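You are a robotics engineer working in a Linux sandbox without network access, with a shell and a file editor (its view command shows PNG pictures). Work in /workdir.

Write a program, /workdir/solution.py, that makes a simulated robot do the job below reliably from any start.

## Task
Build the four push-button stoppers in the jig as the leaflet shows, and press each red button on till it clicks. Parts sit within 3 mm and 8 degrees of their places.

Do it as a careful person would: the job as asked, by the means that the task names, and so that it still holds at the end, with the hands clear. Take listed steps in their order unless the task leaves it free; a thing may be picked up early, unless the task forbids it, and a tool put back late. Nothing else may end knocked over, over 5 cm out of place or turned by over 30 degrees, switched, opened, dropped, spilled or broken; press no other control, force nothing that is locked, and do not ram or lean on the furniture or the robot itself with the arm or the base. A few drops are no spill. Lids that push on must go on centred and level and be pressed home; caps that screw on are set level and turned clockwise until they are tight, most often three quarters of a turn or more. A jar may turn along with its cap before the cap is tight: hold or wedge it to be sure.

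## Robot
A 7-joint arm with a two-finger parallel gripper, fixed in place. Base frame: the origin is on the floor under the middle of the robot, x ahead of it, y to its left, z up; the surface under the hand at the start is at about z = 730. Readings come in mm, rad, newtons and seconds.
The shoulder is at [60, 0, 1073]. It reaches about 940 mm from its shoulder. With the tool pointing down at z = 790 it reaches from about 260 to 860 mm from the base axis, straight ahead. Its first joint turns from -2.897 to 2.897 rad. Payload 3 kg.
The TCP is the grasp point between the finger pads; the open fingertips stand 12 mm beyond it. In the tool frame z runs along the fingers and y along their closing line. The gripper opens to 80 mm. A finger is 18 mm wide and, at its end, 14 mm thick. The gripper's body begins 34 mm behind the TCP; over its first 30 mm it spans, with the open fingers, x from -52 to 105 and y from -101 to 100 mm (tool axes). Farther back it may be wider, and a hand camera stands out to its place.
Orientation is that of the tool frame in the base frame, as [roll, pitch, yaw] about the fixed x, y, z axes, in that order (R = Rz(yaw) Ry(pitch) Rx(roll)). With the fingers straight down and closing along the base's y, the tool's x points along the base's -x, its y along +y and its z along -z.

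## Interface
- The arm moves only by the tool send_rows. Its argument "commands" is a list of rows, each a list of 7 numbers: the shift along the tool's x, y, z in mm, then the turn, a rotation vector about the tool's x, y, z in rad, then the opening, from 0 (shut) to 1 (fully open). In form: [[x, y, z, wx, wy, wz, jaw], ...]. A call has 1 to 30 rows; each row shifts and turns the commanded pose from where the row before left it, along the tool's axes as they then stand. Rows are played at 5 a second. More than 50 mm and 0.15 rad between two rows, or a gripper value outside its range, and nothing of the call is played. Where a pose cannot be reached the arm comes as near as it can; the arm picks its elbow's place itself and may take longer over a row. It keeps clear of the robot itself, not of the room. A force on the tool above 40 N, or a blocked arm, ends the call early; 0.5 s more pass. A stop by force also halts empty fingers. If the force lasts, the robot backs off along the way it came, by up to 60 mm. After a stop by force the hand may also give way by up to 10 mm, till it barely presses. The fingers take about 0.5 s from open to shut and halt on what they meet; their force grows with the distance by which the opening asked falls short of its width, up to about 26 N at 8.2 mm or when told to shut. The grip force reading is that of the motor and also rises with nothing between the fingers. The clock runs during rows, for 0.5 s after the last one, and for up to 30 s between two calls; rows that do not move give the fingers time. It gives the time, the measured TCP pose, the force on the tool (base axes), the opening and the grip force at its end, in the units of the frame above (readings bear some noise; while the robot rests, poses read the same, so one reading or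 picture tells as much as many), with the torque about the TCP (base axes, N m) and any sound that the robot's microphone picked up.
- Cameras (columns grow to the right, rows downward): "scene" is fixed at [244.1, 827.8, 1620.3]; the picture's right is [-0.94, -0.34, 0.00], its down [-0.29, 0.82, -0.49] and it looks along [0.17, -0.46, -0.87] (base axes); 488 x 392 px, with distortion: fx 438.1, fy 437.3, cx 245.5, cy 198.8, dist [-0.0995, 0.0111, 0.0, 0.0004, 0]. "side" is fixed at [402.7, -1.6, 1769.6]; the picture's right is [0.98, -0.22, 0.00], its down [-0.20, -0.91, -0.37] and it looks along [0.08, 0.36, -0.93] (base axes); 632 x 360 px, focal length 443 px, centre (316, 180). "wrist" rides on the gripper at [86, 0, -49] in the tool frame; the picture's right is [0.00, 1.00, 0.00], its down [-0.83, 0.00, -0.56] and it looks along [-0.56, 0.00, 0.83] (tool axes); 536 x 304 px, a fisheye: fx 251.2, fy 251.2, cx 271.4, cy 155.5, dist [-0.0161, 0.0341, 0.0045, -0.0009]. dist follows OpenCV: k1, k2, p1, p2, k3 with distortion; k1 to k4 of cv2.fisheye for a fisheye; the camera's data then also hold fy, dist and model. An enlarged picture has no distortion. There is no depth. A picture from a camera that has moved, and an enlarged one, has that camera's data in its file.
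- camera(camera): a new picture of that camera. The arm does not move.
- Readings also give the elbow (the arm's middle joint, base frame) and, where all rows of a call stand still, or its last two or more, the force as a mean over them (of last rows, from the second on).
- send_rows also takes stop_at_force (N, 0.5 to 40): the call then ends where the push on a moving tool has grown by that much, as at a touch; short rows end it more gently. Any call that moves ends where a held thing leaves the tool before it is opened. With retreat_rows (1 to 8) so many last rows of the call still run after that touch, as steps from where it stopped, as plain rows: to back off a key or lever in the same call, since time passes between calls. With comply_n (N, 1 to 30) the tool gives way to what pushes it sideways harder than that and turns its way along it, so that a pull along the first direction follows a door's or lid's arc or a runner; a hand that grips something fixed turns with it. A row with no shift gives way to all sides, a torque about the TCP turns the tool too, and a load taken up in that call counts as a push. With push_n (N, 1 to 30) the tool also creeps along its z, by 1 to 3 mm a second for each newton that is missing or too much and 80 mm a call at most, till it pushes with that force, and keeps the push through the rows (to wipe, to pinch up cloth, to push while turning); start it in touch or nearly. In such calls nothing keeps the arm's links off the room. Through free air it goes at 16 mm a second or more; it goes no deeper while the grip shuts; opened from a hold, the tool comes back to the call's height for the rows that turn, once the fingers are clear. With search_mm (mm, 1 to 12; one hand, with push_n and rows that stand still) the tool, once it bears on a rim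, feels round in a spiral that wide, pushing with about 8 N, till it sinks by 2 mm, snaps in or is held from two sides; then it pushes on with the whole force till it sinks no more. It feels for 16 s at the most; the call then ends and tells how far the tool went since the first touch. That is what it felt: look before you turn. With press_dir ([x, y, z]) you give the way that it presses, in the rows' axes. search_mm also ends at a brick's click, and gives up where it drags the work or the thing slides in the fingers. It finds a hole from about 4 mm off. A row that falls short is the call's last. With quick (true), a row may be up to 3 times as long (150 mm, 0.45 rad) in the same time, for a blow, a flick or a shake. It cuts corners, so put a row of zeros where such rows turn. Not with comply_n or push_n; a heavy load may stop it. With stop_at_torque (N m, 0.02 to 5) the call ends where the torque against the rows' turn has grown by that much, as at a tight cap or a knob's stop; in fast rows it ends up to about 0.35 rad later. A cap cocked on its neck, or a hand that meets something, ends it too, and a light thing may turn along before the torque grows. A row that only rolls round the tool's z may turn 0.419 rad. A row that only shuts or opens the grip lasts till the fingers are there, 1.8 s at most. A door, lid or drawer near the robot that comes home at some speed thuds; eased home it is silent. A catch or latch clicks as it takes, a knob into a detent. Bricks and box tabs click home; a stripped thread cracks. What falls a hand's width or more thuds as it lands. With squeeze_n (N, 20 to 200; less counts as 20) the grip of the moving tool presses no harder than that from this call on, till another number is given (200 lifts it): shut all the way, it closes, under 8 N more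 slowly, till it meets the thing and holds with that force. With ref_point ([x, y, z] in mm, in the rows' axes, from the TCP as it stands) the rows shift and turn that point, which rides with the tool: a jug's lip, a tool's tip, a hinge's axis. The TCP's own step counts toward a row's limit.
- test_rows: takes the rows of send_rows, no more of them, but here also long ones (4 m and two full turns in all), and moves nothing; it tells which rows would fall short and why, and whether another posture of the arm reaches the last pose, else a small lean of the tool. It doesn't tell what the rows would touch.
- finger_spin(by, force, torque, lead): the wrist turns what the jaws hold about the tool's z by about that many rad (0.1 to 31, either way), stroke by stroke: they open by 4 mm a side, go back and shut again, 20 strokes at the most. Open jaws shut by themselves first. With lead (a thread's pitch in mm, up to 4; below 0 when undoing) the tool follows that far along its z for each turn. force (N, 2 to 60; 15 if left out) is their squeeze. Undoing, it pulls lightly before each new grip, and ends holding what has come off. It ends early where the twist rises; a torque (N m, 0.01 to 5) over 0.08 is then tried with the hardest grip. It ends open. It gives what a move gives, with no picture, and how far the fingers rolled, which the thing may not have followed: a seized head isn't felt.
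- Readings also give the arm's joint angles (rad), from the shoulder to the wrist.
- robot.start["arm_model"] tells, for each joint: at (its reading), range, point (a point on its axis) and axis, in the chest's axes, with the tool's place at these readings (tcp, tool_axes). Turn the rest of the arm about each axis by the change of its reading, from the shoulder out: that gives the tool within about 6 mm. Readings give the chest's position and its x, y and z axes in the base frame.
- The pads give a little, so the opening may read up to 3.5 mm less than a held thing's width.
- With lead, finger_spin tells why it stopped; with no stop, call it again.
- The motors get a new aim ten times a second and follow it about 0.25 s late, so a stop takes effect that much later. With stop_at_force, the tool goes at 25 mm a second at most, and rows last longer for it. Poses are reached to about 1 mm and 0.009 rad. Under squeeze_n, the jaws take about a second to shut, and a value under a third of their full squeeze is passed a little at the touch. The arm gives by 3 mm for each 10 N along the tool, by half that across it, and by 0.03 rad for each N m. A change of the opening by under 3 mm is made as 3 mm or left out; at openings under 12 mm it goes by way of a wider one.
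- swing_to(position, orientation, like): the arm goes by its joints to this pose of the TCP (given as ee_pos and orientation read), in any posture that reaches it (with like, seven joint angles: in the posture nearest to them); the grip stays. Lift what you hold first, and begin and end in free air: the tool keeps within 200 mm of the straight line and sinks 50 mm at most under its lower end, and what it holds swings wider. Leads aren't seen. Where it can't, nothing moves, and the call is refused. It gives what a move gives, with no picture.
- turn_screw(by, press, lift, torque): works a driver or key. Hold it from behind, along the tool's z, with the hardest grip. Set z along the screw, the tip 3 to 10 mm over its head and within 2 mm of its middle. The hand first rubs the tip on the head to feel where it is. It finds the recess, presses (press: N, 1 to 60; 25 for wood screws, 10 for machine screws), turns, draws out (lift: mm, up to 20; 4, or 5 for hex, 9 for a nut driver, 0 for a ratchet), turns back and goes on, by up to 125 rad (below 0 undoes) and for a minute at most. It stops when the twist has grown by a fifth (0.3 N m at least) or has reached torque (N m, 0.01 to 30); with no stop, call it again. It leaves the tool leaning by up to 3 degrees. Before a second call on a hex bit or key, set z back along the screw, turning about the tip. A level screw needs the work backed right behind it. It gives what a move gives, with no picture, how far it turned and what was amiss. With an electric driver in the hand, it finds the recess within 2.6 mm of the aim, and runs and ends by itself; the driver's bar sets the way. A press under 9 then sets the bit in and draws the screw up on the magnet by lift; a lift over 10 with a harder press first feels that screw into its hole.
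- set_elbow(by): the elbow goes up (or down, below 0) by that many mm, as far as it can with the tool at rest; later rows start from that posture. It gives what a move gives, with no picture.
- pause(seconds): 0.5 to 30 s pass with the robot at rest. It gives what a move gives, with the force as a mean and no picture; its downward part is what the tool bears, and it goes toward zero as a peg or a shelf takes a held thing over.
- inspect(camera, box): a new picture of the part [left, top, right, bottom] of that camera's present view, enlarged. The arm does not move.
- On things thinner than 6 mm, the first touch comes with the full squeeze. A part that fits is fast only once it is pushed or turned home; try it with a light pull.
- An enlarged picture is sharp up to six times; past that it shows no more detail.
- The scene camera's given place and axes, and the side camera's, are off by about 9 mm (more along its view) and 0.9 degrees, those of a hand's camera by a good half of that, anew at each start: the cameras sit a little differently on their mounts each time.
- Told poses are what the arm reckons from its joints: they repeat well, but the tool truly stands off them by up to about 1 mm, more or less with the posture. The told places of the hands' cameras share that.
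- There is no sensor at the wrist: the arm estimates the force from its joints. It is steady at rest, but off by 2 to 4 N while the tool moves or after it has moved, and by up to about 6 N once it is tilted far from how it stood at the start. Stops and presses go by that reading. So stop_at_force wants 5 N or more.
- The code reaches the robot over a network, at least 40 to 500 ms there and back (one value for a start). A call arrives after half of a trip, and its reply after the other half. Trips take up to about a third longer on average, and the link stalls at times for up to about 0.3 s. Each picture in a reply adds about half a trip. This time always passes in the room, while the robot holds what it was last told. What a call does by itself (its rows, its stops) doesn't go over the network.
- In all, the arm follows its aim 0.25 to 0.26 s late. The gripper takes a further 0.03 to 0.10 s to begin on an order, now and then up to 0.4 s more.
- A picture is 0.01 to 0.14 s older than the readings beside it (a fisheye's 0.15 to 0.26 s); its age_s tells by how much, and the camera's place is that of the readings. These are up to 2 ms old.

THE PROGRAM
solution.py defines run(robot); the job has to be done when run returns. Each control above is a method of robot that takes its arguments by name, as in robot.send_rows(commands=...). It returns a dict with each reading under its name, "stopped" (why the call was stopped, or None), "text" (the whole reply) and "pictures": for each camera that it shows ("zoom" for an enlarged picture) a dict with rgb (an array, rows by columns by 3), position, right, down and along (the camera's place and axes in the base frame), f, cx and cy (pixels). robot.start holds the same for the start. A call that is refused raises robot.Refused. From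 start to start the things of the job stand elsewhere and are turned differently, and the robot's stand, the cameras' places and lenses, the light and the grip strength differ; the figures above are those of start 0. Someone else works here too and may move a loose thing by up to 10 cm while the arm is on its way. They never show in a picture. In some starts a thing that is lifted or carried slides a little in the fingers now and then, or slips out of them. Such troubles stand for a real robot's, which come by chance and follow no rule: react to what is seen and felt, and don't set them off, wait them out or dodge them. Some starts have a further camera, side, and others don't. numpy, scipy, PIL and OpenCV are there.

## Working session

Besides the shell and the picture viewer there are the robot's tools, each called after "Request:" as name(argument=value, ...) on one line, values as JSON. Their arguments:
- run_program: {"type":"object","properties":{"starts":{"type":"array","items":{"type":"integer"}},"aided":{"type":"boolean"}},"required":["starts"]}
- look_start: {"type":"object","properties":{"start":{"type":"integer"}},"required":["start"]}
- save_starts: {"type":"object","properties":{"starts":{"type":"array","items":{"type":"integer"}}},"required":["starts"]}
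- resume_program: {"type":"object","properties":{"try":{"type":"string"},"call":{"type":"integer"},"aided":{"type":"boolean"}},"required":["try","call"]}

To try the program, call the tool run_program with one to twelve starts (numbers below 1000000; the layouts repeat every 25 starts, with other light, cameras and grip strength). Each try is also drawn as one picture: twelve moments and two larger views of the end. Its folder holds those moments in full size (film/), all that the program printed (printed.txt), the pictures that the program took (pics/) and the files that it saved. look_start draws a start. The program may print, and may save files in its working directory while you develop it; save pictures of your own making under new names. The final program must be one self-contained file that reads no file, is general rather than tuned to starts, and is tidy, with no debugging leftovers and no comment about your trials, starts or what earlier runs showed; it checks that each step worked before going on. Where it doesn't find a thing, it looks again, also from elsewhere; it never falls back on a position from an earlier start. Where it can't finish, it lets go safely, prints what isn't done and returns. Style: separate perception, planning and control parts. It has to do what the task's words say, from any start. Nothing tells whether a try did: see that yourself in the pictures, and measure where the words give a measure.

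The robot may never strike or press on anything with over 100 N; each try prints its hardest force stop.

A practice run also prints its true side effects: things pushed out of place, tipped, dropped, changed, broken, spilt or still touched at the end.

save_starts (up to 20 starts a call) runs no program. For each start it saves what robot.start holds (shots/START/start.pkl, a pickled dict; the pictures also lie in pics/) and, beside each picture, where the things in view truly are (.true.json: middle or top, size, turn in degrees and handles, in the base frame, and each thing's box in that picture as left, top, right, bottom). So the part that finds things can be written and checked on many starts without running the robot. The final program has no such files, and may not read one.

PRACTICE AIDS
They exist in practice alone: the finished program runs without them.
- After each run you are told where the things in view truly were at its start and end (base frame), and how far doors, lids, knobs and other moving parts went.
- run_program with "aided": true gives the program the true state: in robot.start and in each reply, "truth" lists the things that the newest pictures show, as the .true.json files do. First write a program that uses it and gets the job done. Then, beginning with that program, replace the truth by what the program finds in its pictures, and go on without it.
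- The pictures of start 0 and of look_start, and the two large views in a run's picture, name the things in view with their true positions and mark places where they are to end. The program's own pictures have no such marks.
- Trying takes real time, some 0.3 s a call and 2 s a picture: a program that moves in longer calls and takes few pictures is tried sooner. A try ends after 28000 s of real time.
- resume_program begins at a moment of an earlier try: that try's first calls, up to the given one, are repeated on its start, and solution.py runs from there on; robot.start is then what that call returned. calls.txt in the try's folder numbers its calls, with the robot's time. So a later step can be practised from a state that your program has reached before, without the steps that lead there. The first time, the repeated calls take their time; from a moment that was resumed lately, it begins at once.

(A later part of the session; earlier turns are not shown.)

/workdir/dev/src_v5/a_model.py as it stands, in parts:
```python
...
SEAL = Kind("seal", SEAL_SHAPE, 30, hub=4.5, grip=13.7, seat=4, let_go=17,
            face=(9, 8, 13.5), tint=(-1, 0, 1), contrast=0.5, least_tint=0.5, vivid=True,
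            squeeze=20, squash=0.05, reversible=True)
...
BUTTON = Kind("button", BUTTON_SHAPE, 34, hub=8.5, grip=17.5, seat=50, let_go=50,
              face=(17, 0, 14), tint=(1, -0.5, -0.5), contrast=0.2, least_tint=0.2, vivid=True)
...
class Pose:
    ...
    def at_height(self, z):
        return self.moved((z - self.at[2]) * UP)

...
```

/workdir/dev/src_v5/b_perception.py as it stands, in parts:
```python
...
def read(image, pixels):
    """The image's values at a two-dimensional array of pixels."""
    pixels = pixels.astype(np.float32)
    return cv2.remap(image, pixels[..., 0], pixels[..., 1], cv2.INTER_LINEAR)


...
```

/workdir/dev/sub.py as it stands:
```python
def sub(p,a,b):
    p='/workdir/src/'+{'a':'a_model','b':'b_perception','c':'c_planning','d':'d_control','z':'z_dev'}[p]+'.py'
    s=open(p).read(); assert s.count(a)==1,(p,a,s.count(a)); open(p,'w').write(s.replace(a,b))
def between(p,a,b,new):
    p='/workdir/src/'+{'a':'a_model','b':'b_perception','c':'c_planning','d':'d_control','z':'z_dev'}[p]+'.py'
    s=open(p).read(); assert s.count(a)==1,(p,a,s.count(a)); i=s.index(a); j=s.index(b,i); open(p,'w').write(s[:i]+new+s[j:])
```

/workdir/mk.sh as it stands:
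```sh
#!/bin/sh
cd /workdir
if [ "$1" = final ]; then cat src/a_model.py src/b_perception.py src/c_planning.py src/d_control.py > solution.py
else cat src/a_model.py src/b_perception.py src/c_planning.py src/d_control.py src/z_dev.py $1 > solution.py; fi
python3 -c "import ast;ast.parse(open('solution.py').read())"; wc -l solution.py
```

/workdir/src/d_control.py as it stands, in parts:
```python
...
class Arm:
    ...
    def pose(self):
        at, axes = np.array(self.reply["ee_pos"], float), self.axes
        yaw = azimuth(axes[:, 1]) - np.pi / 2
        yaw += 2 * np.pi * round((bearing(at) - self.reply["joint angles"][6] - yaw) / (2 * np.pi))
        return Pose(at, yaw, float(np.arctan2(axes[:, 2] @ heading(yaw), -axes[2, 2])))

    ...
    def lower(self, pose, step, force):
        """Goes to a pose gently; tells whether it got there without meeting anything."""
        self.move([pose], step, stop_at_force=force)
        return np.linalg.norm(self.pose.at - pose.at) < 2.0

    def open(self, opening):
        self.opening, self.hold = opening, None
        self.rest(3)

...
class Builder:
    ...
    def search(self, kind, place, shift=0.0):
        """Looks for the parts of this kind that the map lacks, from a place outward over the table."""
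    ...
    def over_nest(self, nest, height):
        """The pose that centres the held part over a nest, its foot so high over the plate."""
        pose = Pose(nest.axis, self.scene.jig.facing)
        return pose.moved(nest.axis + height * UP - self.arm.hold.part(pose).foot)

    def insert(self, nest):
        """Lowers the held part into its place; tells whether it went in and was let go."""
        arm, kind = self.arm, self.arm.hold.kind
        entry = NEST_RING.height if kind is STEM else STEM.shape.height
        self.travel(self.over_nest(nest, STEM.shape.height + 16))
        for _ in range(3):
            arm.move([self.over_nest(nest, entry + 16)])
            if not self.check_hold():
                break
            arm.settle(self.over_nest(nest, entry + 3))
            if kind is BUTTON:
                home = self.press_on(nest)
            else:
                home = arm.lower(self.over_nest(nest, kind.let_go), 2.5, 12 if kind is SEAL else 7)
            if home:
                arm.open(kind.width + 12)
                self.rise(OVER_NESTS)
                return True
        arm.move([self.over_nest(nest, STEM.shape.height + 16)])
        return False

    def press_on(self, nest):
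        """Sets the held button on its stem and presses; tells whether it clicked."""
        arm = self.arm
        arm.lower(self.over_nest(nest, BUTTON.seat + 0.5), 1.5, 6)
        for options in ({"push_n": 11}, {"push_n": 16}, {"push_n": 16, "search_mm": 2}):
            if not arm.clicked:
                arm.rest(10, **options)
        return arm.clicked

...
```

```bash
cd /workdir; cat >> dev/show.sh <<'EOF'
odd() { terse $1 "" 9999 ${2:-130} | grep -v "held <\|heard: snap\|press_on True\| l0> o[0-9]* r\([0-9][0-9]\|[5-9]\)\|^ *[<>]\|CAL\|prepare\|locate_jig\|calibrate\|measure_table\|read_leaflet\|build\|withdraw"; echo "snaps $(grep -c 'heard: snap' runs/$1/log.txt) swings $(grep -c swing_to runs/$1/log.txt) leant $(grep -c 'leant' runs/$1/log.txt) heard: $(grep -o 'heard: .*' runs/$1/log.txt | cut -c8-20 | sort | uniq -c | tr -s ' \n' ' ')"; }
EOF
. dev/show.sh; for s in 53 56 76; do echo == $s; odd 029_start$s | head -44; done; python3 dev/t_post.py 029 | head -12; grep -h swing_to runs/029*/log.txt | sed 's/^ *//' | cut -c1-150 | sort -k7 -n -r | head -8
```

```text
== 53
#30 > survey []
#67 t98.0 n6 {'stop_at_force': 7} [597.7, -121.3, 784.5] F [1.0, 0.3, 0.2] w 10.3 37.3 stopped in row 6
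#74 t106.3 n6 {'stop_at_force': 7} [598.0, -121.5, 784.6] F [0.9, 0.6, -0.4] w 10.3 37.2 stopped in row 5
#81 t114.6 n6 {'stop_at_force': 7} [598.3, -121.0, 784.8] F [0.9, -0.9, -0.8] w 10.3 37.2 stopped in row 4
#82 < insert False
#94 fallen <stem [593.5, -5.6, 730.2] ax s0.85> 
#99 < confirm False
#146 t228.5 n24  [674.7, 20.7, 850.2] F [0.5, 0.9, -1.0] w 0.0 28.5 stopped in row 4: the held thing left the tool
#147 ! travel Dropped('the stem left the fingers')
#147 ! insert Dropped('the stem left the fingers')
#148 > search [stem, [674.7, 20.7, 850.2]]
#156 fallen <stem [672.6, 59.4, 730.2] ax s0.84> 
#307 ! travel Dropped('the black body left the fingers')
#307 ! insert Dropped('the black body left the fingers')
#313 < confirm False
#313 > search [black body, [566.1, -195.2, 841.9]]
#321 fallen <black body [500.0, -201.3, 730.2] ax s0.77> 
#364 take cream body   s0.79 (770,-527,763) y143 l-45> o68 r6.9>]
#409 fallen <cream body [631.1, -486.8, 730.2] ax s0.77> 
#569 take button   s0.91 (703,-530,747) y135 l-15> o52 r8.7>]
#588 fallen <button [652.0, -466.8, 730.2] ax s0.94> 
#610 real 1519 cpu 99
snaps 4 swings 20 leant 0 heard:  4 snap 
== 56
#30 > survey []
#220 take black body   s0.78 (852,197,763) y179 l-8> o68 r8.1>]
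#239 fallen <black body [791.0, 186.2, 729.8] ax s0.77> 
#262 take black body   s0.80 (889,91,763) y-44 l25> o68 r6.1>]
#297 fallen <black body [804.5, 87.1, 729.8] ax s0.76> 
#476 take button   s0.79 (753,-28,747) y-48 l15> o52 r6.1>]
#495 fallen <button [719.5, 3.0, 729.8] ax s0.85> 
#517 real 1208 cpu 77
snaps 4 swings 12 leant 0 heard:  4 snap 
== 76
#27 > survey []
#41 > survey [45]
#107 t180.9 n6 {'stop_at_force': 7} [436.8, 337.7, 784.0] F [-1.6, -1.6, -0.5] w 10.5 37.6 stopped in row 5
#190 take seal   s0.89 (467,641,746) y147 l-45> o48 r4.4>]
#235 fallen <seal [280.7, 611.3, 729.9] ax s0.76> 
#393 take spring   s0.82 (372,291,744) y48 l8> o34 r8.3>]
#415 fallen <spring [365.5, 271.5, 729.9] ax s0.85> 
#527 real 1360 cpu 63
snaps 4 swings 12 leant 0 heard:  4 snap 
0 3 210 dev pct [14. 32. 41. 45.] drop [-0. -2. -4. -6.]
3 12 36 dev pct [ 5. 22. 28. 28.] drop [-0. -2. -4. -4.]
12 22 8 dev pct [23. 39. 45. 46.] drop [-3. -6. -7. -7.]
22 30 2 dev pct [3. 4. 4. 4.] drop [-0. -1. -1. -1.]
40 60 4 dev pct [ 7. 13. 15. 15.] drop [ 1. -2. -3. -3.]
46 -7 029_start53 578 look_over -15 175 92 207 [-0.93, 0.88, 0.309, 1.52, -0.452, 0.548, -2.787]
45 -6 029_start56 239 study 0 -61 119 268 [0.595, 0.949, -0.473, 1.288, 0.457, 1.005, 0.843]
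30 -5 029_start53 571 look_over -15 175 92 207 [-0.853, 1.187, 0.311, 0.934, -0.408, 0.805, -2.887]
28 -4 029_start53 49 look_over -10 49 305 451 [-0.511, 0.557, -0.414, 1.403, 0.084, 1.339, -0.897]
28 -4 029_start53 50 look_over -10 49 305 451 [-0.511, 0.557, -0.414, 1.403, 0.084, 1.339, -0.897]
16 -4 029_start56 492 study 20 0 97 201 [-0.056, 0.508, 0.038, 2.217, -0.161, 0.066, 0.127]
35 -4 029_start53 409 study 0 -61 119 268 [-0.435, 0.913, -0.358, 1.306, 0.346, 0.986, 0.894]
#389 swing_to [-0.3, -0.4, 0.1] off 0.15 [-0.567, 1.103, -0.154, 1.162, -0.86, 0.244, -1.902]
#388 swing_to [0.6, 0.8, -0.2] off 0.15 [-0.492, 1.11, -0.258, 1.185, -0.688, 0.204, -1.988]
#387 swing_to [0.8, 0.7, 0.2] off 0.14 [-0.429, 1.124, -0.344, 1.204, -0.517, 0.175, -2.087]
#383 swing_to [0.0, 0.0, 0.0] off 0.13 [-0.675, 1.23, 0.047, 1.025, -0.129, 0.105, -3.06]
#33 swing_to [0.2, -0.2, 0.1] off 0.13 [0.908, -0.089, 0.133, 2.267, -0.002, 0.918, 0.251]
#39 swing_to [-0.1, -0.5, -0.1] off 0.12 [0.063, -0.014, 0.12, 2.147, 0.04, 1.18, 0.171]
#386 swing_to [-0.1, 0.2, -0.2] off 0.12 [-0.349, 1.148, -0.445, 1.227, -0.26, 0.143, -2.25]
#221 swing_to [0.1, 0.0, 0.0] off 0.12 [1.401, 0.771, 0.003, 1.644, -0.895, 1.114, -0.806]
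```

```bash
cd /workdir; . dev/show.sh; show 029_start53 60 83 150 | grep -v "^[<>]\|inspect"; echo; show 029_start53 100 116 150 | grep -v "^[<>]\|inspect"; echo; show 029_start76 101 120 150 | grep -v "^[<>]\|inspect"; grep CAL runs/029_start{53,76}/log.txt
```

```text
#60 t89.2 n7  [598.0, -119.9, 850.3] F [1.7, 0.1, -0.6] w 10.4 36.8
#61 t90.8 n4  [597.7, -120.7, 802.9] F [0.3, 0.5, -1.3] w 10.4 36.4
held <stem [598.1, -120.3, 765.0] ax s0.69> moved [-0.12, 0.66, -0.02] 
#63 t92.5 n2  [597.2, -121.6, 790.8] F [1.4, 0.9, -0.7] w 10.3 37.3
#64 t93.7 n2  [598.1, -121.1, 789.6] F [1.1, 0.9, -0.2] w 10.3 37.0
#65 t94.9 n2  [597.3, -122.0, 791.0] F [1.2, 0.7, -0.3] w 10.3 36.9
#66 t96.1 n2  [597.6, -120.1, 789.9] F [0.7, 0.5, -0.6] w 10.3 37.1
#67 t98.0 n6 {'stop_at_force': 7} [597.7, -121.3, 784.5] F [1.0, 0.3, 0.2] w 10.3 37.3 stopped in row 6: the force on the tool changed by as much as w
#68 t99.2 n2  [597.5, -120.9, 802.8] F [2.0, 0.8, -2.4] w 10.3 36.9
held <stem [597.9, -120.8, 764.9] ax s0.68> moved [-0.17, -0.35, -0.08] 
#70 t100.9 n2  [597.7, -121.1, 790.7] F [1.5, 0.4, -2.4] w 10.3 37.2
#71 t102.1 n2  [597.8, -120.5, 789.6] F [1.5, 0.4, -2.2] w 10.3 36.3
#72 t103.3 n2  [597.8, -120.5, 789.6] F [1.4, 0.3, -2.2] w 10.3 36.4
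#73 t104.5 n2  [597.6, -120.9, 790.5] F [1.3, 0.6, -2.4] w 10.3 37.0
#74 t106.3 n6 {'stop_at_force': 7} [598.0, -121.5, 784.6] F [0.9, 0.6, -0.4] w 10.3 37.2 stopped in row 5: the force on the tool changed by as much as
#75 t107.5 n2  [597.5, -120.6, 803.2] F [0.7, -0.8, 0.1] w 10.3 37.3
held <stem [597.9, -120.9, 765.1] ax s0.72> moved [0.01, -0.36, 0.24] 
#77 t109.3 n2  [597.1, -120.7, 790.6] F [1.3, 0.4, -2.1] w 10.3 37.1
#78 t110.5 n2  [597.2, -120.7, 790.7] F [1.3, 0.4, -2.1] w 10.3 37.2
#79 t111.7 n2  [598.0, -120.0, 789.4] F [0.7, -0.1, -2.5] w 10.3 37.6
#80 t112.8 n2  [597.3, -120.7, 790.7] F [1.1, 0.2, -2.6] w 10.3 36.7
#81 t114.6 n6 {'stop_at_force': 7} [598.3, -121.0, 784.8] F [0.9, -0.9, -0.8] w 10.3 37.2 stopped in row 4: the force on the tool changed by as much a
#82 t116.2 n4  [596.8, -120.5, 850.5] F [1.1, -0.5, -1.3] w 10.3 36.8
#83 t118.4 n7  [592.9, -6.0, 842.6] F [1.7, -1.4, -1.7] w 10.5 37.3

#100 t155.0 n5  [593.3, -5.7, 842.2] F [1.0, 0.1, -1.2] w 29.8 0.1
fit <stem [593.6, -5.5, 730.2] ax s0.81> moved [0.13, 0.11, 0.0]  
#102 t157.0 n2  [593.4, -5.9, 842.2] F [1.2, 0.0, -1.4] w 29.8 0.1
#103 t161.0 n16 {'stop_at_force': 9} [593.5, -5.2, 770.1] F [1.0, -0.6, -1.7] w 29.8 0.1
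#104 t162.2 n2  [593.7, -5.3, 768.2] F [0.8, -0.8, -1.2] w 29.8 0.1
#105 t164.3 n6 {'squeeze_n': 200} [593.7, -5.2, 768.3] F [0.9, -0.4, -1.0] w 10.5 36.8
#106 t166.1 n5  [593.5, -5.8, 841.7] F [1.8, 0.8, -2.4] w 10.5 36.9
#107 t168.4 n7  [599.1, -120.9, 849.7] F [2.4, 0.8, -2.2] w 10.5 36.6
#108 t170.0 n4  [598.0, -120.2, 803.5] F [1.0, -0.7, -2.3] w 10.5 37.4
held <stem [597.7, -120.3, 765.7] ax s0.68> moved [-0.15, 0.15, -0.11] 
#110 t171.9 n2  [598.3, -120.3, 790.7] F [0.8, 0.6, -0.7] w 10.5 37.0
#111 t173.0 n2  [598.7, -120.9, 789.5] F [1.2, 0.2, -1.1] w 10.5 37.0
#112 t174.2 n2  [598.1, -120.7, 790.4] F [1.1, -0.1, -1.5] w 10.5 37.1
#113 t176.2 n6 {'stop_at_force': 7} [598.5, -120.7, 778.3] F [1.5, -0.9, -0.9] w 10.5 37.6
#114 t177.8 n3  [598.5, -120.7, 778.3] F [1.5, -0.6, -1.1] w 23.5 0.1
#115 t179.2 n3  [598.5, -120.4, 832.7] F [0.9, 0.1, -1.1] w 23.5 0.1
#116 t180.9 n3  [598.5, -120.4, 832.5] F [1.0, 0.1, -0.9] w 69.5 0.0

#101 t170.4 n5  [182.1, 317.7, 841.3] F [-1.2, -0.3, -0.9] w 10.1 38.1
#102 t174.0 n13  [436.5, 336.5, 849.5] F [-1.5, -0.5, 0.0] w 10.1 38.0
#103 t175.7 n4  [437.4, 337.6, 803.8] F [-1.4, -1.0, -0.9] w 10.5 37.7
held <stem [437.8, 337.8, 765.8] ax s0.75> moved [-0.26, -0.09, -0.35] 
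#105 t177.7 n2  [436.5, 336.9, 789.5] F [-2.0, -0.8, 0.2] w 10.5 37.4
#106 t179.1 n2  [436.5, 336.9, 789.6] F [-2.0, -0.8, 0.2] w 10.5 37.6
#107 t180.9 n6 {'stop_at_force': 7} [436.8, 337.7, 784.0] F [-1.6, -1.6, -0.5] w 10.5 37.6 stopped in row 5: the force on the tool changed by as much 
#108 t182.2 n2  [437.1, 336.9, 803.0] F [-0.7, -0.5, -1.5] w 10.5 37.8
held <stem [437.5, 336.9, 764.9] ax s0.73> moved [0.07, -0.1, 0.09] 
#110 t184.2 n2  [436.9, 337.0, 790.1] F [-1.2, 0.0, 0.9] w 10.5 38.0
#111 t186.3 n6 {'stop_at_force': 7} [436.0, 337.1, 778.8] F [-1.0, -0.6, -0.5] w 10.5 38.2
#112 t187.8 n3  [436.1, 337.2, 778.9] F [-1.1, -0.6, -0.5] w 23.4 0.1
#113 t189.3 n3  [435.4, 337.9, 832.1] F [-1.6, -1.0, -1.5] w 23.4 0.1
#114 t191.2 n3  [435.5, 337.8, 832.0] F [-1.6, -1.0, -1.5] w 70.3 0.0
#115 t192.6 n2  [437.4, 337.2, 832.0] F [-1.4, -1.2, -0.3] w 70.3 0.1
fit <stem [437.0, 337.6, 739.9] ax s0.72> moved [-0.21, 0.19, 0.0]  
fit <stem [436.9, 337.5, 739.9] ax s0.59> moved [-0.28, 0.11, 0.0] tip 
#117 t196.3 n11  [37.2, 462.6, 841.2] F [-1.0, -0.6, -0.4] w 29.4 0.1
fit <stem [37.1, 461.5, 729.9] ax s0.83> moved [0.03, -0.11, 0.0]  
#119 t198.6 n2  [37.4, 461.7, 841.3] F [-1.6, -0.4, -0.7] w 29.4 0.0
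#120 t202.8 n16 {'stop_at_force': 9} [37.6, 461.6, 769.8] F [-1.3, -0.4, 0.1] w 29.4 0.1
runs/029_start53/log.txt:   CAL [-3.51, 1.54, 1.28] [0.06, -0.41, 0.28] [597.73, -233.29, 730.25] -0.19 0.25
runs/029_start76/log.txt:   CAL [-1.18, -7.36, -7.91] [-0.2, 0.38, -0.18] [410.65, 363.92, 729.92] 45.00 0.25
```

```bash
cd /workdir; cat > /tmp/d9.py <<'EOF'
import glob,re,collections
C=collections.defaultdict(list); N=collections.Counter()
for f in sorted(glob.glob('/workdir/runs/0[12]*/log.txt')):
    if int(f.split('/')[3][:3])<17: continue
    kind=None
    for l in open(f):
        m=re.match(r'\s*held <([a-z ]+) \[',l)
        if m: kind=m.group(1)
        m=re.search(r"\{'stop_at_force': (7|12)\} \[[-\d.]+, [-\d.]+, ([\d.]+)\]",l)
        if m and kind:
            N[kind]+=1
            if 'stopped' in l: C[kind].append((f.split('/')[3][:3]+'_'+f.split('/')[3][9:],float(m.group(2))))
for k in N: print(k,N[k],C[k])
EOF
python3 /tmp/d9.py
```

```text
stem 102 [('017_5', 785.1), ('019_0', 793.5), ('019_0', 792.7), ('020_1', 784.0), ('021_11', 784.1), ('021_5', 784.7), ('021_8', 777.8), ('029_53', 784.5), ('029_53', 784.6), ('029_53', 784.8), ('029_76', 784.0)]
seal 84 []
cream body 43 []
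spring 95 [('017_3', 809.3), ('019_8', 817.3), ('019_8', 816.1), ('019_8', 816.2), ('019_8', 815.7), ('019_8', 816.3), ('019_8', 815.6), ('019_8', 815.8), ('019_8', 816.4), ('019_8', 816.0), ('019_8', 815.8), ('019_8', 816.7), ('019_8', 816.4), ('019_8', 816.1)]
black body 41 []
```

```bash
cd /workdir; python3 - <<'EOF'
exec(open('dev/sub.py').read())
sub('d','''            if kind is BUTTON:
                home = self.press_on(nest)
            else:
                home = arm.lower(self.over_nest(nest, kind.let_go), 2.5, 12 if kind is SEAL else 7)
            if home:
''','''            if self.press_on(nest) if kind is BUTTON else self.slide_in(nest):
''')
sub('d','''    def press_on(self, nest):
''','''    def slide_in(self, nest):
        """Lowers the held part; where a chamfer checks it, goes on from where that has guided it."""
        arm, kind = self.arm, self.arm.hold.kind
        goal, force = self.over_nest(nest, kind.let_go), 12 if kind is SEAL else 7
        return arm.lower(goal, 2.5, force) or arm.lower(arm.pose.at_height(goal.at[2]), 2.5, force)

    def press_on(self, nest):
''')
EOF
awk 'length>120' src/[abcd]*.py; ./mk.sh
```

```text
1969 solution.py
```

Request:
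run_program(starts=[53,79,85,30])

```text
start 53: the program ran to its end; ended at 938 s after 541 calls; force stops 0; side effects: none; picture: runs/030_start53/film.png
truly, at the start (base frame, mm): valve stem middle [445.0, -132.0, 758.0], turned -5.0 degrees; valve seal middle [524.0, -116.0, 734.0], turned 12.0 degrees; cream stopper body middle [712.0, -240.0, 749.0], turned 45.0 degrees; button spring middle [525.0, 44.0, 737.0], turned -37.0 degrees; valve stem middle [715.0, -124.0, 758.0], turned 72.0 degrees; valve seal middle [454.0, 45.0, 734.0], turned 45.0 degrees; black stopper body middle [419.0, -356.0, 749.0], turned 82.0 degrees; button spring middle [489.0, -402.0, 737.0], turned 100.0 degrees; valve stem middle [672.0, 72.0, 758.0], turned 32.0 degrees; valve seal middle [502.0, -243.0, 734.0], turned 161.0 degrees; black stopper body middle [507.0, -605.0, 749.0], turned -64.0 degrees; button spring middle [711.0, -304.0, 737.0], turned -55.0 degrees; valve stem middle [699.0, 174.0, 758.0], turned 53.0 degrees; valve seal middle [574.0, 119.0, 734.0], turned -83.0 degrees; cream stopper body middle [775.0, -530.0, 749.0], turned -72.0 degrees; button spring middle [500.0, -351.0, 737.0], turned 72.0 degrees
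truly, at the end (base frame, mm): valve stem middle [599.0, -196.0, 768.0], turned -2.0 degrees; valve seal middle [599.0, -121.0, 749.0], turned 12.0 degrees; cream stopper body middle [598.0, -120.0, 772.0], turned 39.0 degrees; button spring middle [598.0, -121.0, 782.0], turned -39.0 degrees; valve stem middle [599.0, -120.0, 768.0], turned 69.0 degrees; valve seal middle [599.0, -270.0, 749.0], turned 170.0 degrees; black stopper body middle [599.0, -196.0, 772.0], turned 82.0 degrees; button spring middle [599.0, -346.0, 782.0], turned 99.0 degrees; valve stem middle [599.0, -270.0, 768.0], turned 30.0 degrees; valve seal middle [598.0, -195.0, 749.0], turned 165.0 degrees; black stopper body middle [598.0, -271.0, 772.0], turned -16.0 degrees; button spring middle [598.0, -196.0, 782.0], turned -104.0 degrees; valve stem middle [598.0, -346.0, 768.0], turned 51.0 degrees; valve seal middle [598.0, -347.0, 749.0], turned -81.0 degrees; cream stopper body middle [598.0, -346.0, 772.0], turned -148.0 degrees; button spring middle [598.0, -270.0, 782.0], turned 76.0 degrees
All four stoppers are built and their buttons clicked.

start 79: the program ran to its end; ended at 885 s after 516 calls; force stops 0; side effects: none; picture: runs/030_start79/film.png
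truly, at the start (base frame, mm): valve stem middle [399.0, 605.0, 758.0], turned 116.0 degrees; valve seal middle [194.0, 500.0, 734.0], turned -45.0 degrees; cream stopper body middle [756.0, 259.0, 749.0], turned 96.0 degrees; button spring middle [599.0, 211.0, 737.0], turned -113.0 degrees; valve stem middle [212.0, 566.0, 758.0], turned 28.0 degrees; valve seal middle [326.0, 540.0, 734.0], turned 134.0 degrees; black stopper body middle [417.0, 312.0, 749.0], turned 18.0 degrees; button spring middle [367.0, 353.0, 737.0], turned 165.0 degrees; valve stem middle [301.0, 663.0, 758.0], turned 151.0 degrees; valve seal middle [502.0, 634.0, 734.0], turned 22.0 degrees; black stopper body middle [882.0, 330.0, 749.0], turned 85.0 degrees; button spring middle [346.0, 588.0, 737.0], turned 41.0 degrees; valve stem middle [460.0, 411.0, 758.0], turned -121.0 degrees; valve seal middle [619.0, 536.0, 734.0], turned -45.0 degrees; cream stopper body middle [798.0, 145.0, 749.0], turned -135.0 degrees; button spring middle [416.0, 457.0, 737.0], turned 28.0 degrees
truly, at the end (base frame, mm): valve stem middle [526.0, 462.0, 768.0], turned 116.0 degrees; valve seal middle [632.0, 355.0, 749.0], turned -49.0 degrees; cream stopper body middle [473.0, 515.0, 772.0], turned 96.0 degrees; button spring middle [579.0, 408.0, 782.0], turned -115.0 degrees; valve stem middle [579.0, 409.0, 768.0], turned 24.0 degrees; valve seal middle [579.0, 409.0, 749.0], turned 130.0 degrees; black stopper body middle [526.0, 462.0, 772.0], turned 18.0 degrees; button spring middle [526.0, 462.0, 782.0], turned 167.0 degrees; valve stem middle [632.0, 356.0, 768.0], turned 148.0 degrees; valve seal middle [473.0, 515.0, 749.0], turned 17.0 degrees; black stopper body middle [579.0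, 409.0, 772.0], turned 82.0 degrees; button spring middle [473.0, 514.0, 782.0], turned 37.0 degrees; valve stem middle [473.0, 515.0, 768.0], turned -117.0 degrees; valve seal middle [525.0, 462.0, 749.0], turned -49.0 degrees; cream stopper body middle [632.0, 356.0, 772.0], turned -76.0 degrees; button spring middle [633.0, 355.0, 782.0], turned 26.0 degrees
All four stoppers are built and their buttons clicked.

start 85: the program ran to its end; ended at 878 s after 571 calls; force stops 0; side effects: none; picture: runs/030_start85/film.png
truly, at the start (base frame, mm): valve stem middle [261.0, 404.0, 758.0], turned -69.0 degrees; valve seal middle [159.0, 563.0, 734.0], turned -60.0 degrees; cream stopper body middle [671.0, 213.0, 749.0], turned -177.0 degrees; button spring middle [468.0, 218.0, 737.0], turned 136.0 degrees; valve stem middle [521.0, 505.0, 758.0], turned -45.0 degrees; valve seal middle [207.0, 476.0, 734.0], turned -73.0 degrees; black stopper body middle [908.0, 199.0, 749.0], turned 164.0 degrees; button spring middle [220.0, 542.0, 737.0], turned -107.0 degrees; valve stem middle [303.0, 620.0, 758.0], turned -120.0 degrees; valve seal middle [355.0, 389.0, 734.0], turned -140.0 degrees; black stopper body middle [745.0, 397.0, 749.0], turned 43.0 degrees; button spring middle [698.0, 132.0, 737.0], turned -7.0 degrees; valve stem middle [299.0, 534.0, 758.0], turned 145.0 degrees; valve seal middle [503.0, 279.0, 734.0], turned -63.0 degrees; cream stopper body middle [426.0, 378.0, 749.0], turned 49.0 degrees; button spring middle [344.0, 339.0, 737.0], turned 30.0 degrees
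truly, at the end (base frame, mm): valve stem middle [544.0, 373.0, 768.0], turned -71.0 degrees; valve seal middle [596.0, 321.0, 749.0], turned -59.0 degrees; cream stopper body middle [597.0, 320.0, 772.0], turned -176.0 degrees; button spring middle [491.0, 426.0, 782.0], turned 139.0 degrees; valve stem middle [437.0, 479.0, 768.0], turned -42.0 degrees; valve seal middle [544.0, 373.0, 749.0], turned -75.0 degrees; black stopper body middle [544.0, 373.0, 772.0], turned 157.0 degrees; button spring middle [597.0, 320.0, 782.0], turned -110.0 degrees; valve stem middle [597.0, 320.0, 768.0], turned -130.0 degrees; valve seal middle [437.0, 478.0, 749.0], turned -132.0 degrees; black stopper body middle [491.0, 427.0, 772.0], turned 43.0 degrees; button spring middle [544.0, 373.0, 782.0], turned -9.0 degrees; valve stem middle [491.0, 426.0, 768.0], turned 151.0 degrees; valve seal middle [491.0, 427.0, 749.0], turned -65.0 degrees; cream stopper body middle [438.0, 479.0, 772.0], turned 53.0 degrees; button spring middle [438.0, 479.0, 782.0], turned 31.0 degrees
All four stoppers are built and their buttons clicked.

start 30: the program ran to its end; ended at 802 s after 511 calls; force stops 0; side effects: none; picture: runs/030_start30/film.png
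truly, at the start (base frame, mm): valve stem middle [422.0, 291.0, 758.0], turned -7.0 degrees; valve seal middle [409.0, 211.0, 734.0], turned -23.0 degrees; cream stopper body middle [693.0, -23.0, 749.0], turned -58.0 degrees; button spring middle [547.0, 239.0, 737.0], turned 159.0 degrees; valve stem middle [194.0, 523.0, 758.0], turned -29.0 degrees; valve seal middle [283.0, 346.0, 734.0], turned -86.0 degrees; black stopper body middle [594.0, 63.0, 749.0], turned 87.0 degrees; button spring middle [411.0, 444.0, 737.0], turned -160.0 degrees; valve stem middle [324.0, 492.0, 758.0], turned -88.0 degrees; valve seal middle [614.0, 487.0, 734.0], turned 110.0 degrees; black stopper body middle [768.0, 183.0, 749.0], turned 161.0 degrees; button spring middle [522.0, 172.0, 737.0], turned 114.0 degrees; valve stem middle [365.0, 379.0, 758.0], turned 0.0 degrees; valve seal middle [330.0, 305.0, 734.0], turned -114.0 degrees; cream stopper body middle [842.0, 228.0, 749.0], turned 175.0 degrees; button spring middle [830.0, 39.0, 737.0], turned 158.0 degrees
truly, at the end (base frame, mm): valve stem middle [509.0, 408.0, 768.0], turned -5.0 degrees; valve seal middle [561.0, 355.0, 749.0], turned -24.0 degrees; cream stopper body middle [509.0, 408.0, 772.0], turned -56.0 degrees; button spring middle [562.0, 355.0, 782.0], turned -178.0 degrees; valve stem middle [668.0, 250.0, 768.0], turned -26.0 degrees; valve seal middle [668.0, 249.0, 749.0], turned -83.0 degrees; black stopper body middle [614.0, 302.0, 772.0], turned 90.0 degrees; button spring middle [509.0, 409.0, 782.0], turned -122.0 degrees; valve stem middle [615.0, 302.0, 768.0], turned -89.0 degrees; valve seal middle [508.0, 408.0, 749.0], turned 108.0 degrees; black stopper body middle [562.0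, 355.0, 772.0], turned 156.0 degrees; button spring middle [616.0, 302.0, 782.0], turned 114.0 degrees; valve stem middle [562.0, 355.0, 768.0], turned -1.0 degrees; valve seal middle [614.0, 302.0, 749.0], turned -111.0 degrees; cream stopper body middle [668.0, 250.0, 772.0], turned 178.0 degrees; button spring middle [667.0, 249.0, 782.0], turned -147.0 degrees
All four stoppers are built and their buttons clicked.
```

```bash
cd /workdir; . dev/show.sh; for s in 53 79 85 30; do echo == $s; odd 030_start$s 120 | grep -v "> survey \[\]" | head -30; done; python3 dev/t_post.py 030 | head -6; cp -r src dev/src_v6
```

```text
== 53
#62 > slide_in [A]
#63 < slide_in True
#79 > slide_in [B]
#80 < slide_in True
#100 > slide_in [C]
#101 < slide_in True
#118 > slide_in [D]
#119 < slide_in True
#140 > slide_in [A]
#141 < slide_in True
#160 > slide_in [B]
#161 < slide_in True
#174 t281.1 n23  [466.0, -31.4, 826.5] F [1.4, 0.4, -0.4] w 0.5 0.0 stopped in row 5: the held thing left the tool
#175 ! travel Dropped('the seal left the fingers')
#175 ! insert Dropped('the seal left the fingers')
#176 > search [seal, [466.0, -31.2, 826.6]]
#184 fallen <seal [440.1, 1.7, 730.6] ax s0.75> 
#199 > slide_in [C]
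#200 t333.3 n18 {'stop_at_force': 12} [598.9, -271.3, 794.1] F [0.3, 1.8, 2.4] w 29.0 21.3 stopped in row 12
#201 < slide_in True
#221 > slide_in [D]
#222 < slide_in True
#241 > slide_in [A]
#242 < slide_in True
#261 > slide_in [B]
#262 < slide_in True
#281 > slide_in [C]
#282 < slide_in True
#287 take cream body   s0.77 (770,-526,764) y143 l-45> o68 r7.6>]
#337 fallen <cream body [632.9, -486.4, 730.6] ax s0.76> 
== 79
#61 > slide_in [A]
#62 < slide_in True
#84 > slide_in [B]
#85 < slide_in True
#92 > search [stem, [301.9, 662.5, 757.6]]
#92 < take False
#106 > slide_in [C]
#107 < slide_in True
#127 > slide_in [D]
#128 < slide_in True
#147 > slide_in [A]
#148 < slide_in True
#167 > slide_in [B]
#168 < slide_in True
#187 > slide_in [C]
#188 < slide_in True
#207 > slide_in [D]
#208 < slide_in True
#225 > slide_in [A]
#226 < slide_in True
#245 > slide_in [B]
#246 < slide_in True
#251 take black body   s0.78 (875,325,763) y22 l35> o68 r6.6>]
#277 fallen <black body [771.1, 264.4, 729.6] ax s0.80> 
#288 > slide_in [C]
#289 < slide_in True
#305 > slide_in [D]
#306 < slide_in True
#326 > slide_in [A]
#327 < slide_in True
== 85
#59 > slide_in [A]
#60 < slide_in True
#79 > slide_in [B]
#80 < slide_in True
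#99 > slide_in [C]
#100 < slide_in True
#120 > slide_in [D]
#121 t167.9 n6 {'stop_at_force': 7} [597.1, 320.7, 788.4] F [0.0, -1.0, -0.9] w 10.5 23.6 stopped in row 3
#122 t169.1 n5 {'stop_at_force': 7} [597.3, 321.0, 788.4] F [-1.4, -1.7, -0.3] w 10.5 24.2 stopped in row 3
#122 < slide_in False
#128 > slide_in [D]
#129 t175.9 n6 {'stop_at_force': 7} [597.5, 321.1, 788.7] F [-0.6, -0.3, -1.0] w 10.5 24.5 stopped in row 4
#130 t177.2 n5 {'stop_at_force': 7} [597.7, 321.4, 788.8] F [-1.5, -1.2, -0.4] w 10.5 24.3 stopped in row 3
#130 < slide_in False
#136 > slide_in [D]
#137 t184.3 n6 {'stop_at_force': 7} [597.8, 321.2, 788.7] F [-0.4, -1.1, 0.8] w 10.5 24.1 stopped in row 5
#138 t185.5 n5 {'stop_at_force': 7} [597.7, 321.1, 788.6] F [-0.6, -1.7, 0.6] w 10.5 23.4 stopped in row 3
#138 < slide_in False
#139 < insert False
#151 fallen <stem [551.2, 216.2, 729.4] ax s0.84> 
#156 < confirm False
#170 > slide_in [D]
#171 < slide_in True
#191 > slide_in [A]
#192 < slide_in True
#214 > slide_in [B]
#215 < slide_in True
#234 > slide_in [C]
#235 < slide_in True
#253 > slide_in [D]
== 30
#58 > slide_in [A]
#59 < slide_in True
#78 > slide_in [B]
#79 < slide_in True
#96 > slide_in [C]
#97 < slide_in True
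#115 > slide_in [D]
#116 < slide_in True
#137 > slide_in [A]
#138 < slide_in True
#158 > slide_in [B]
#159 < slide_in True
#172 > search [seal, [330.0, 306.2, 735.3]]
#180 fallen <seal [332.6, 400.9, 730.8] ax s0.76> 
#180 < take False
#196 > slide_in [C]
#197 < slide_in True
#216 > slide_in [D]
#217 < slide_in True
#233 > slide_in [A]
#234 < slide_in True
#255 > slide_in [B]
#256 < slide_in True
#272 > slide_in [C]
#273 < slide_in True
#278 take cream body   s0.78 (843,229,760) y181 l-8> o68 r8.3>]
#299 fallen <cream body [791.1, 202.3, 730.8] ax s0.75> 
#313 > slide_in [D]
#314 < slide_in True
#330 > slide_in [A]
0 3 273 dev pct [10. 29. 49. 60.] drop [-0. -1. -5. -8.]
3 12 38 dev pct [ 6. 38. 62. 63.] drop [-0. -3. -5. -5.]
12 22 9 dev pct [26. 49. 63. 64.] drop [ -1. -10. -11. -11.]
30 40 4 dev pct [ 9. 14. 15. 16.] drop [1. 0. 0. 0.]
40 60 2 dev pct [5. 6. 6. 6.] drop [-0. -2. -2. -2.]
64 -11 030_start79 486 look_over -15 175 91 204 [-0.061, 0.906, 0.428, 1.52, -0.621, 0.572, -2.683]
```

```bash
cd /workdir; ls; cat mk.sh; wc -l src/*.py; cat dev/show.sh; ls runs | tail -20
```

```text
dev
mk.sh
pics
runs
shots
solution.py
src
start0
#!/bin/sh
cd /workdir
if [ "$1" = final ]; then cat src/a_model.py src/b_perception.py src/c_planning.py src/d_control.py > solution.py
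else cat src/a_model.py src/b_perception.py src/c_planning.py src/d_control.py src/z_dev.py $1 > solution.py; fi
python3 -c "import ast;ast.parse(open('solution.py').read())"; wc -l solution.py
  405 src/a_model.py
  595 src/b_perception.py
  344 src/c_planning.py
  539 src/d_control.py
   86 src/z_dev.py
 1969 total
show() { awk -v a="#$2 " -v b="#$3 " 'index($0,a){p=1} p{print} index($0,b){exit}' runs/$1/log.txt | sed 's/; the commanded pose.*//; s/ \[[0-9.]*, [0-9.]*, [0-9.]*\]$//; s/^ *//' | grep -v "^[<>] \(look_over\|sight\|travel\)" | cut -c1-${4:-170}; }
brief() { awk -v a="#$2 " -v b="#$3 " 'BEGIN{p=(a=="# ")} index($0,a){p=1} /^ *#[0-9]/{n=$1} p&&(!/^ *#[0-9]/||/stopped|heard/){sub(/^ */,""); print n, $0} index($0,b){exit}' runs/$1/log.txt | sed 's/; the commanded pose.*//; s/ \[[0-9.]*, [0-9.]*, [0-9.]*\]$//; s/: the force on the tool changed by as much as was asked//' | grep -v " [<>] \(look_over\|sight\|travel\|seek\|study\|attempt\|fetch\|check_hold\|insert\|confirm\|add\) *\(\[\|True\|<\)" | cut -c1-${4:-150}; }
terse() { brief "$@" | grep -v "take True\|> put_down\| fit <\|seek False\|attempt False\|> press_on\|stopped in row 1[34]" | sed 's/suspects \(\[\[[^]]*\]\).*/suspects \1/; s/> take \[<G <\([a-z ]*\) \[[^]]*\] ax\([^s]*\)s\([0-9.]*\)> <P \[\([0-9-]*\)[.0-9]*, \([0-9-]*\)[.0-9]*, \([0-9]*\)[.0-9]*\]/take \1 \2 s\3 (\4,\5,\6)/; s/^\(#[0-9]*\) #[0-9]* /\1 /; s/\.\([0-9]\)[0-9]*, \([0-9-]*\.[0-9]\)[0-9]*, \([0-9]*\.[0-9]\)[0-9]*\]\]$/.\1, \2, \3]]/'; }
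story() { terse "$@" | grep "INJ\|take \|fallen\|put_down\|Trouble\|Lost\|insert False\|confirm\|search\|stopped\|> add\|< add\|check_hold False" | grep -v "set_elbow" | sed 's/ TRUE\(\[[^]]*\]\).*/ T\1/; s/{.stop_at_force.: \([0-9]*\)}/sf\1/' ; }
odd() { terse $1 "" 9999 ${2:-130} | grep -v "held <\|heard: snap\|press_on True\| l0> o[0-9]* r\([0-9][0-9]\|[5-9]\)\|^ *[<>]\|CAL\|prepare\|locate_jig\|calibrate\|measure_table\|read_leaflet\|build\|withdraw"; echo "snaps $(grep -c 'heard: snap' runs/$1/log.txt) swings $(grep -c swing_to runs/$1/log.txt) leant $(grep -c 'leant' runs/$1/log.txt) heard: $(grep -o 'heard: .*' runs/$1/log.txt | cut -c8-20 | sort | uniq -c | tr -s ' \n' ' ')"; }
022_start27
022_start29
022_start31
022_start35
023_start3
024_start4
025_start4
026_start3
026_start4
027_start28
027_start51
027_start54
028_start28
029_start53
029_start56
029_start76
030_start30
030_start53
030_start79
030_start85
```

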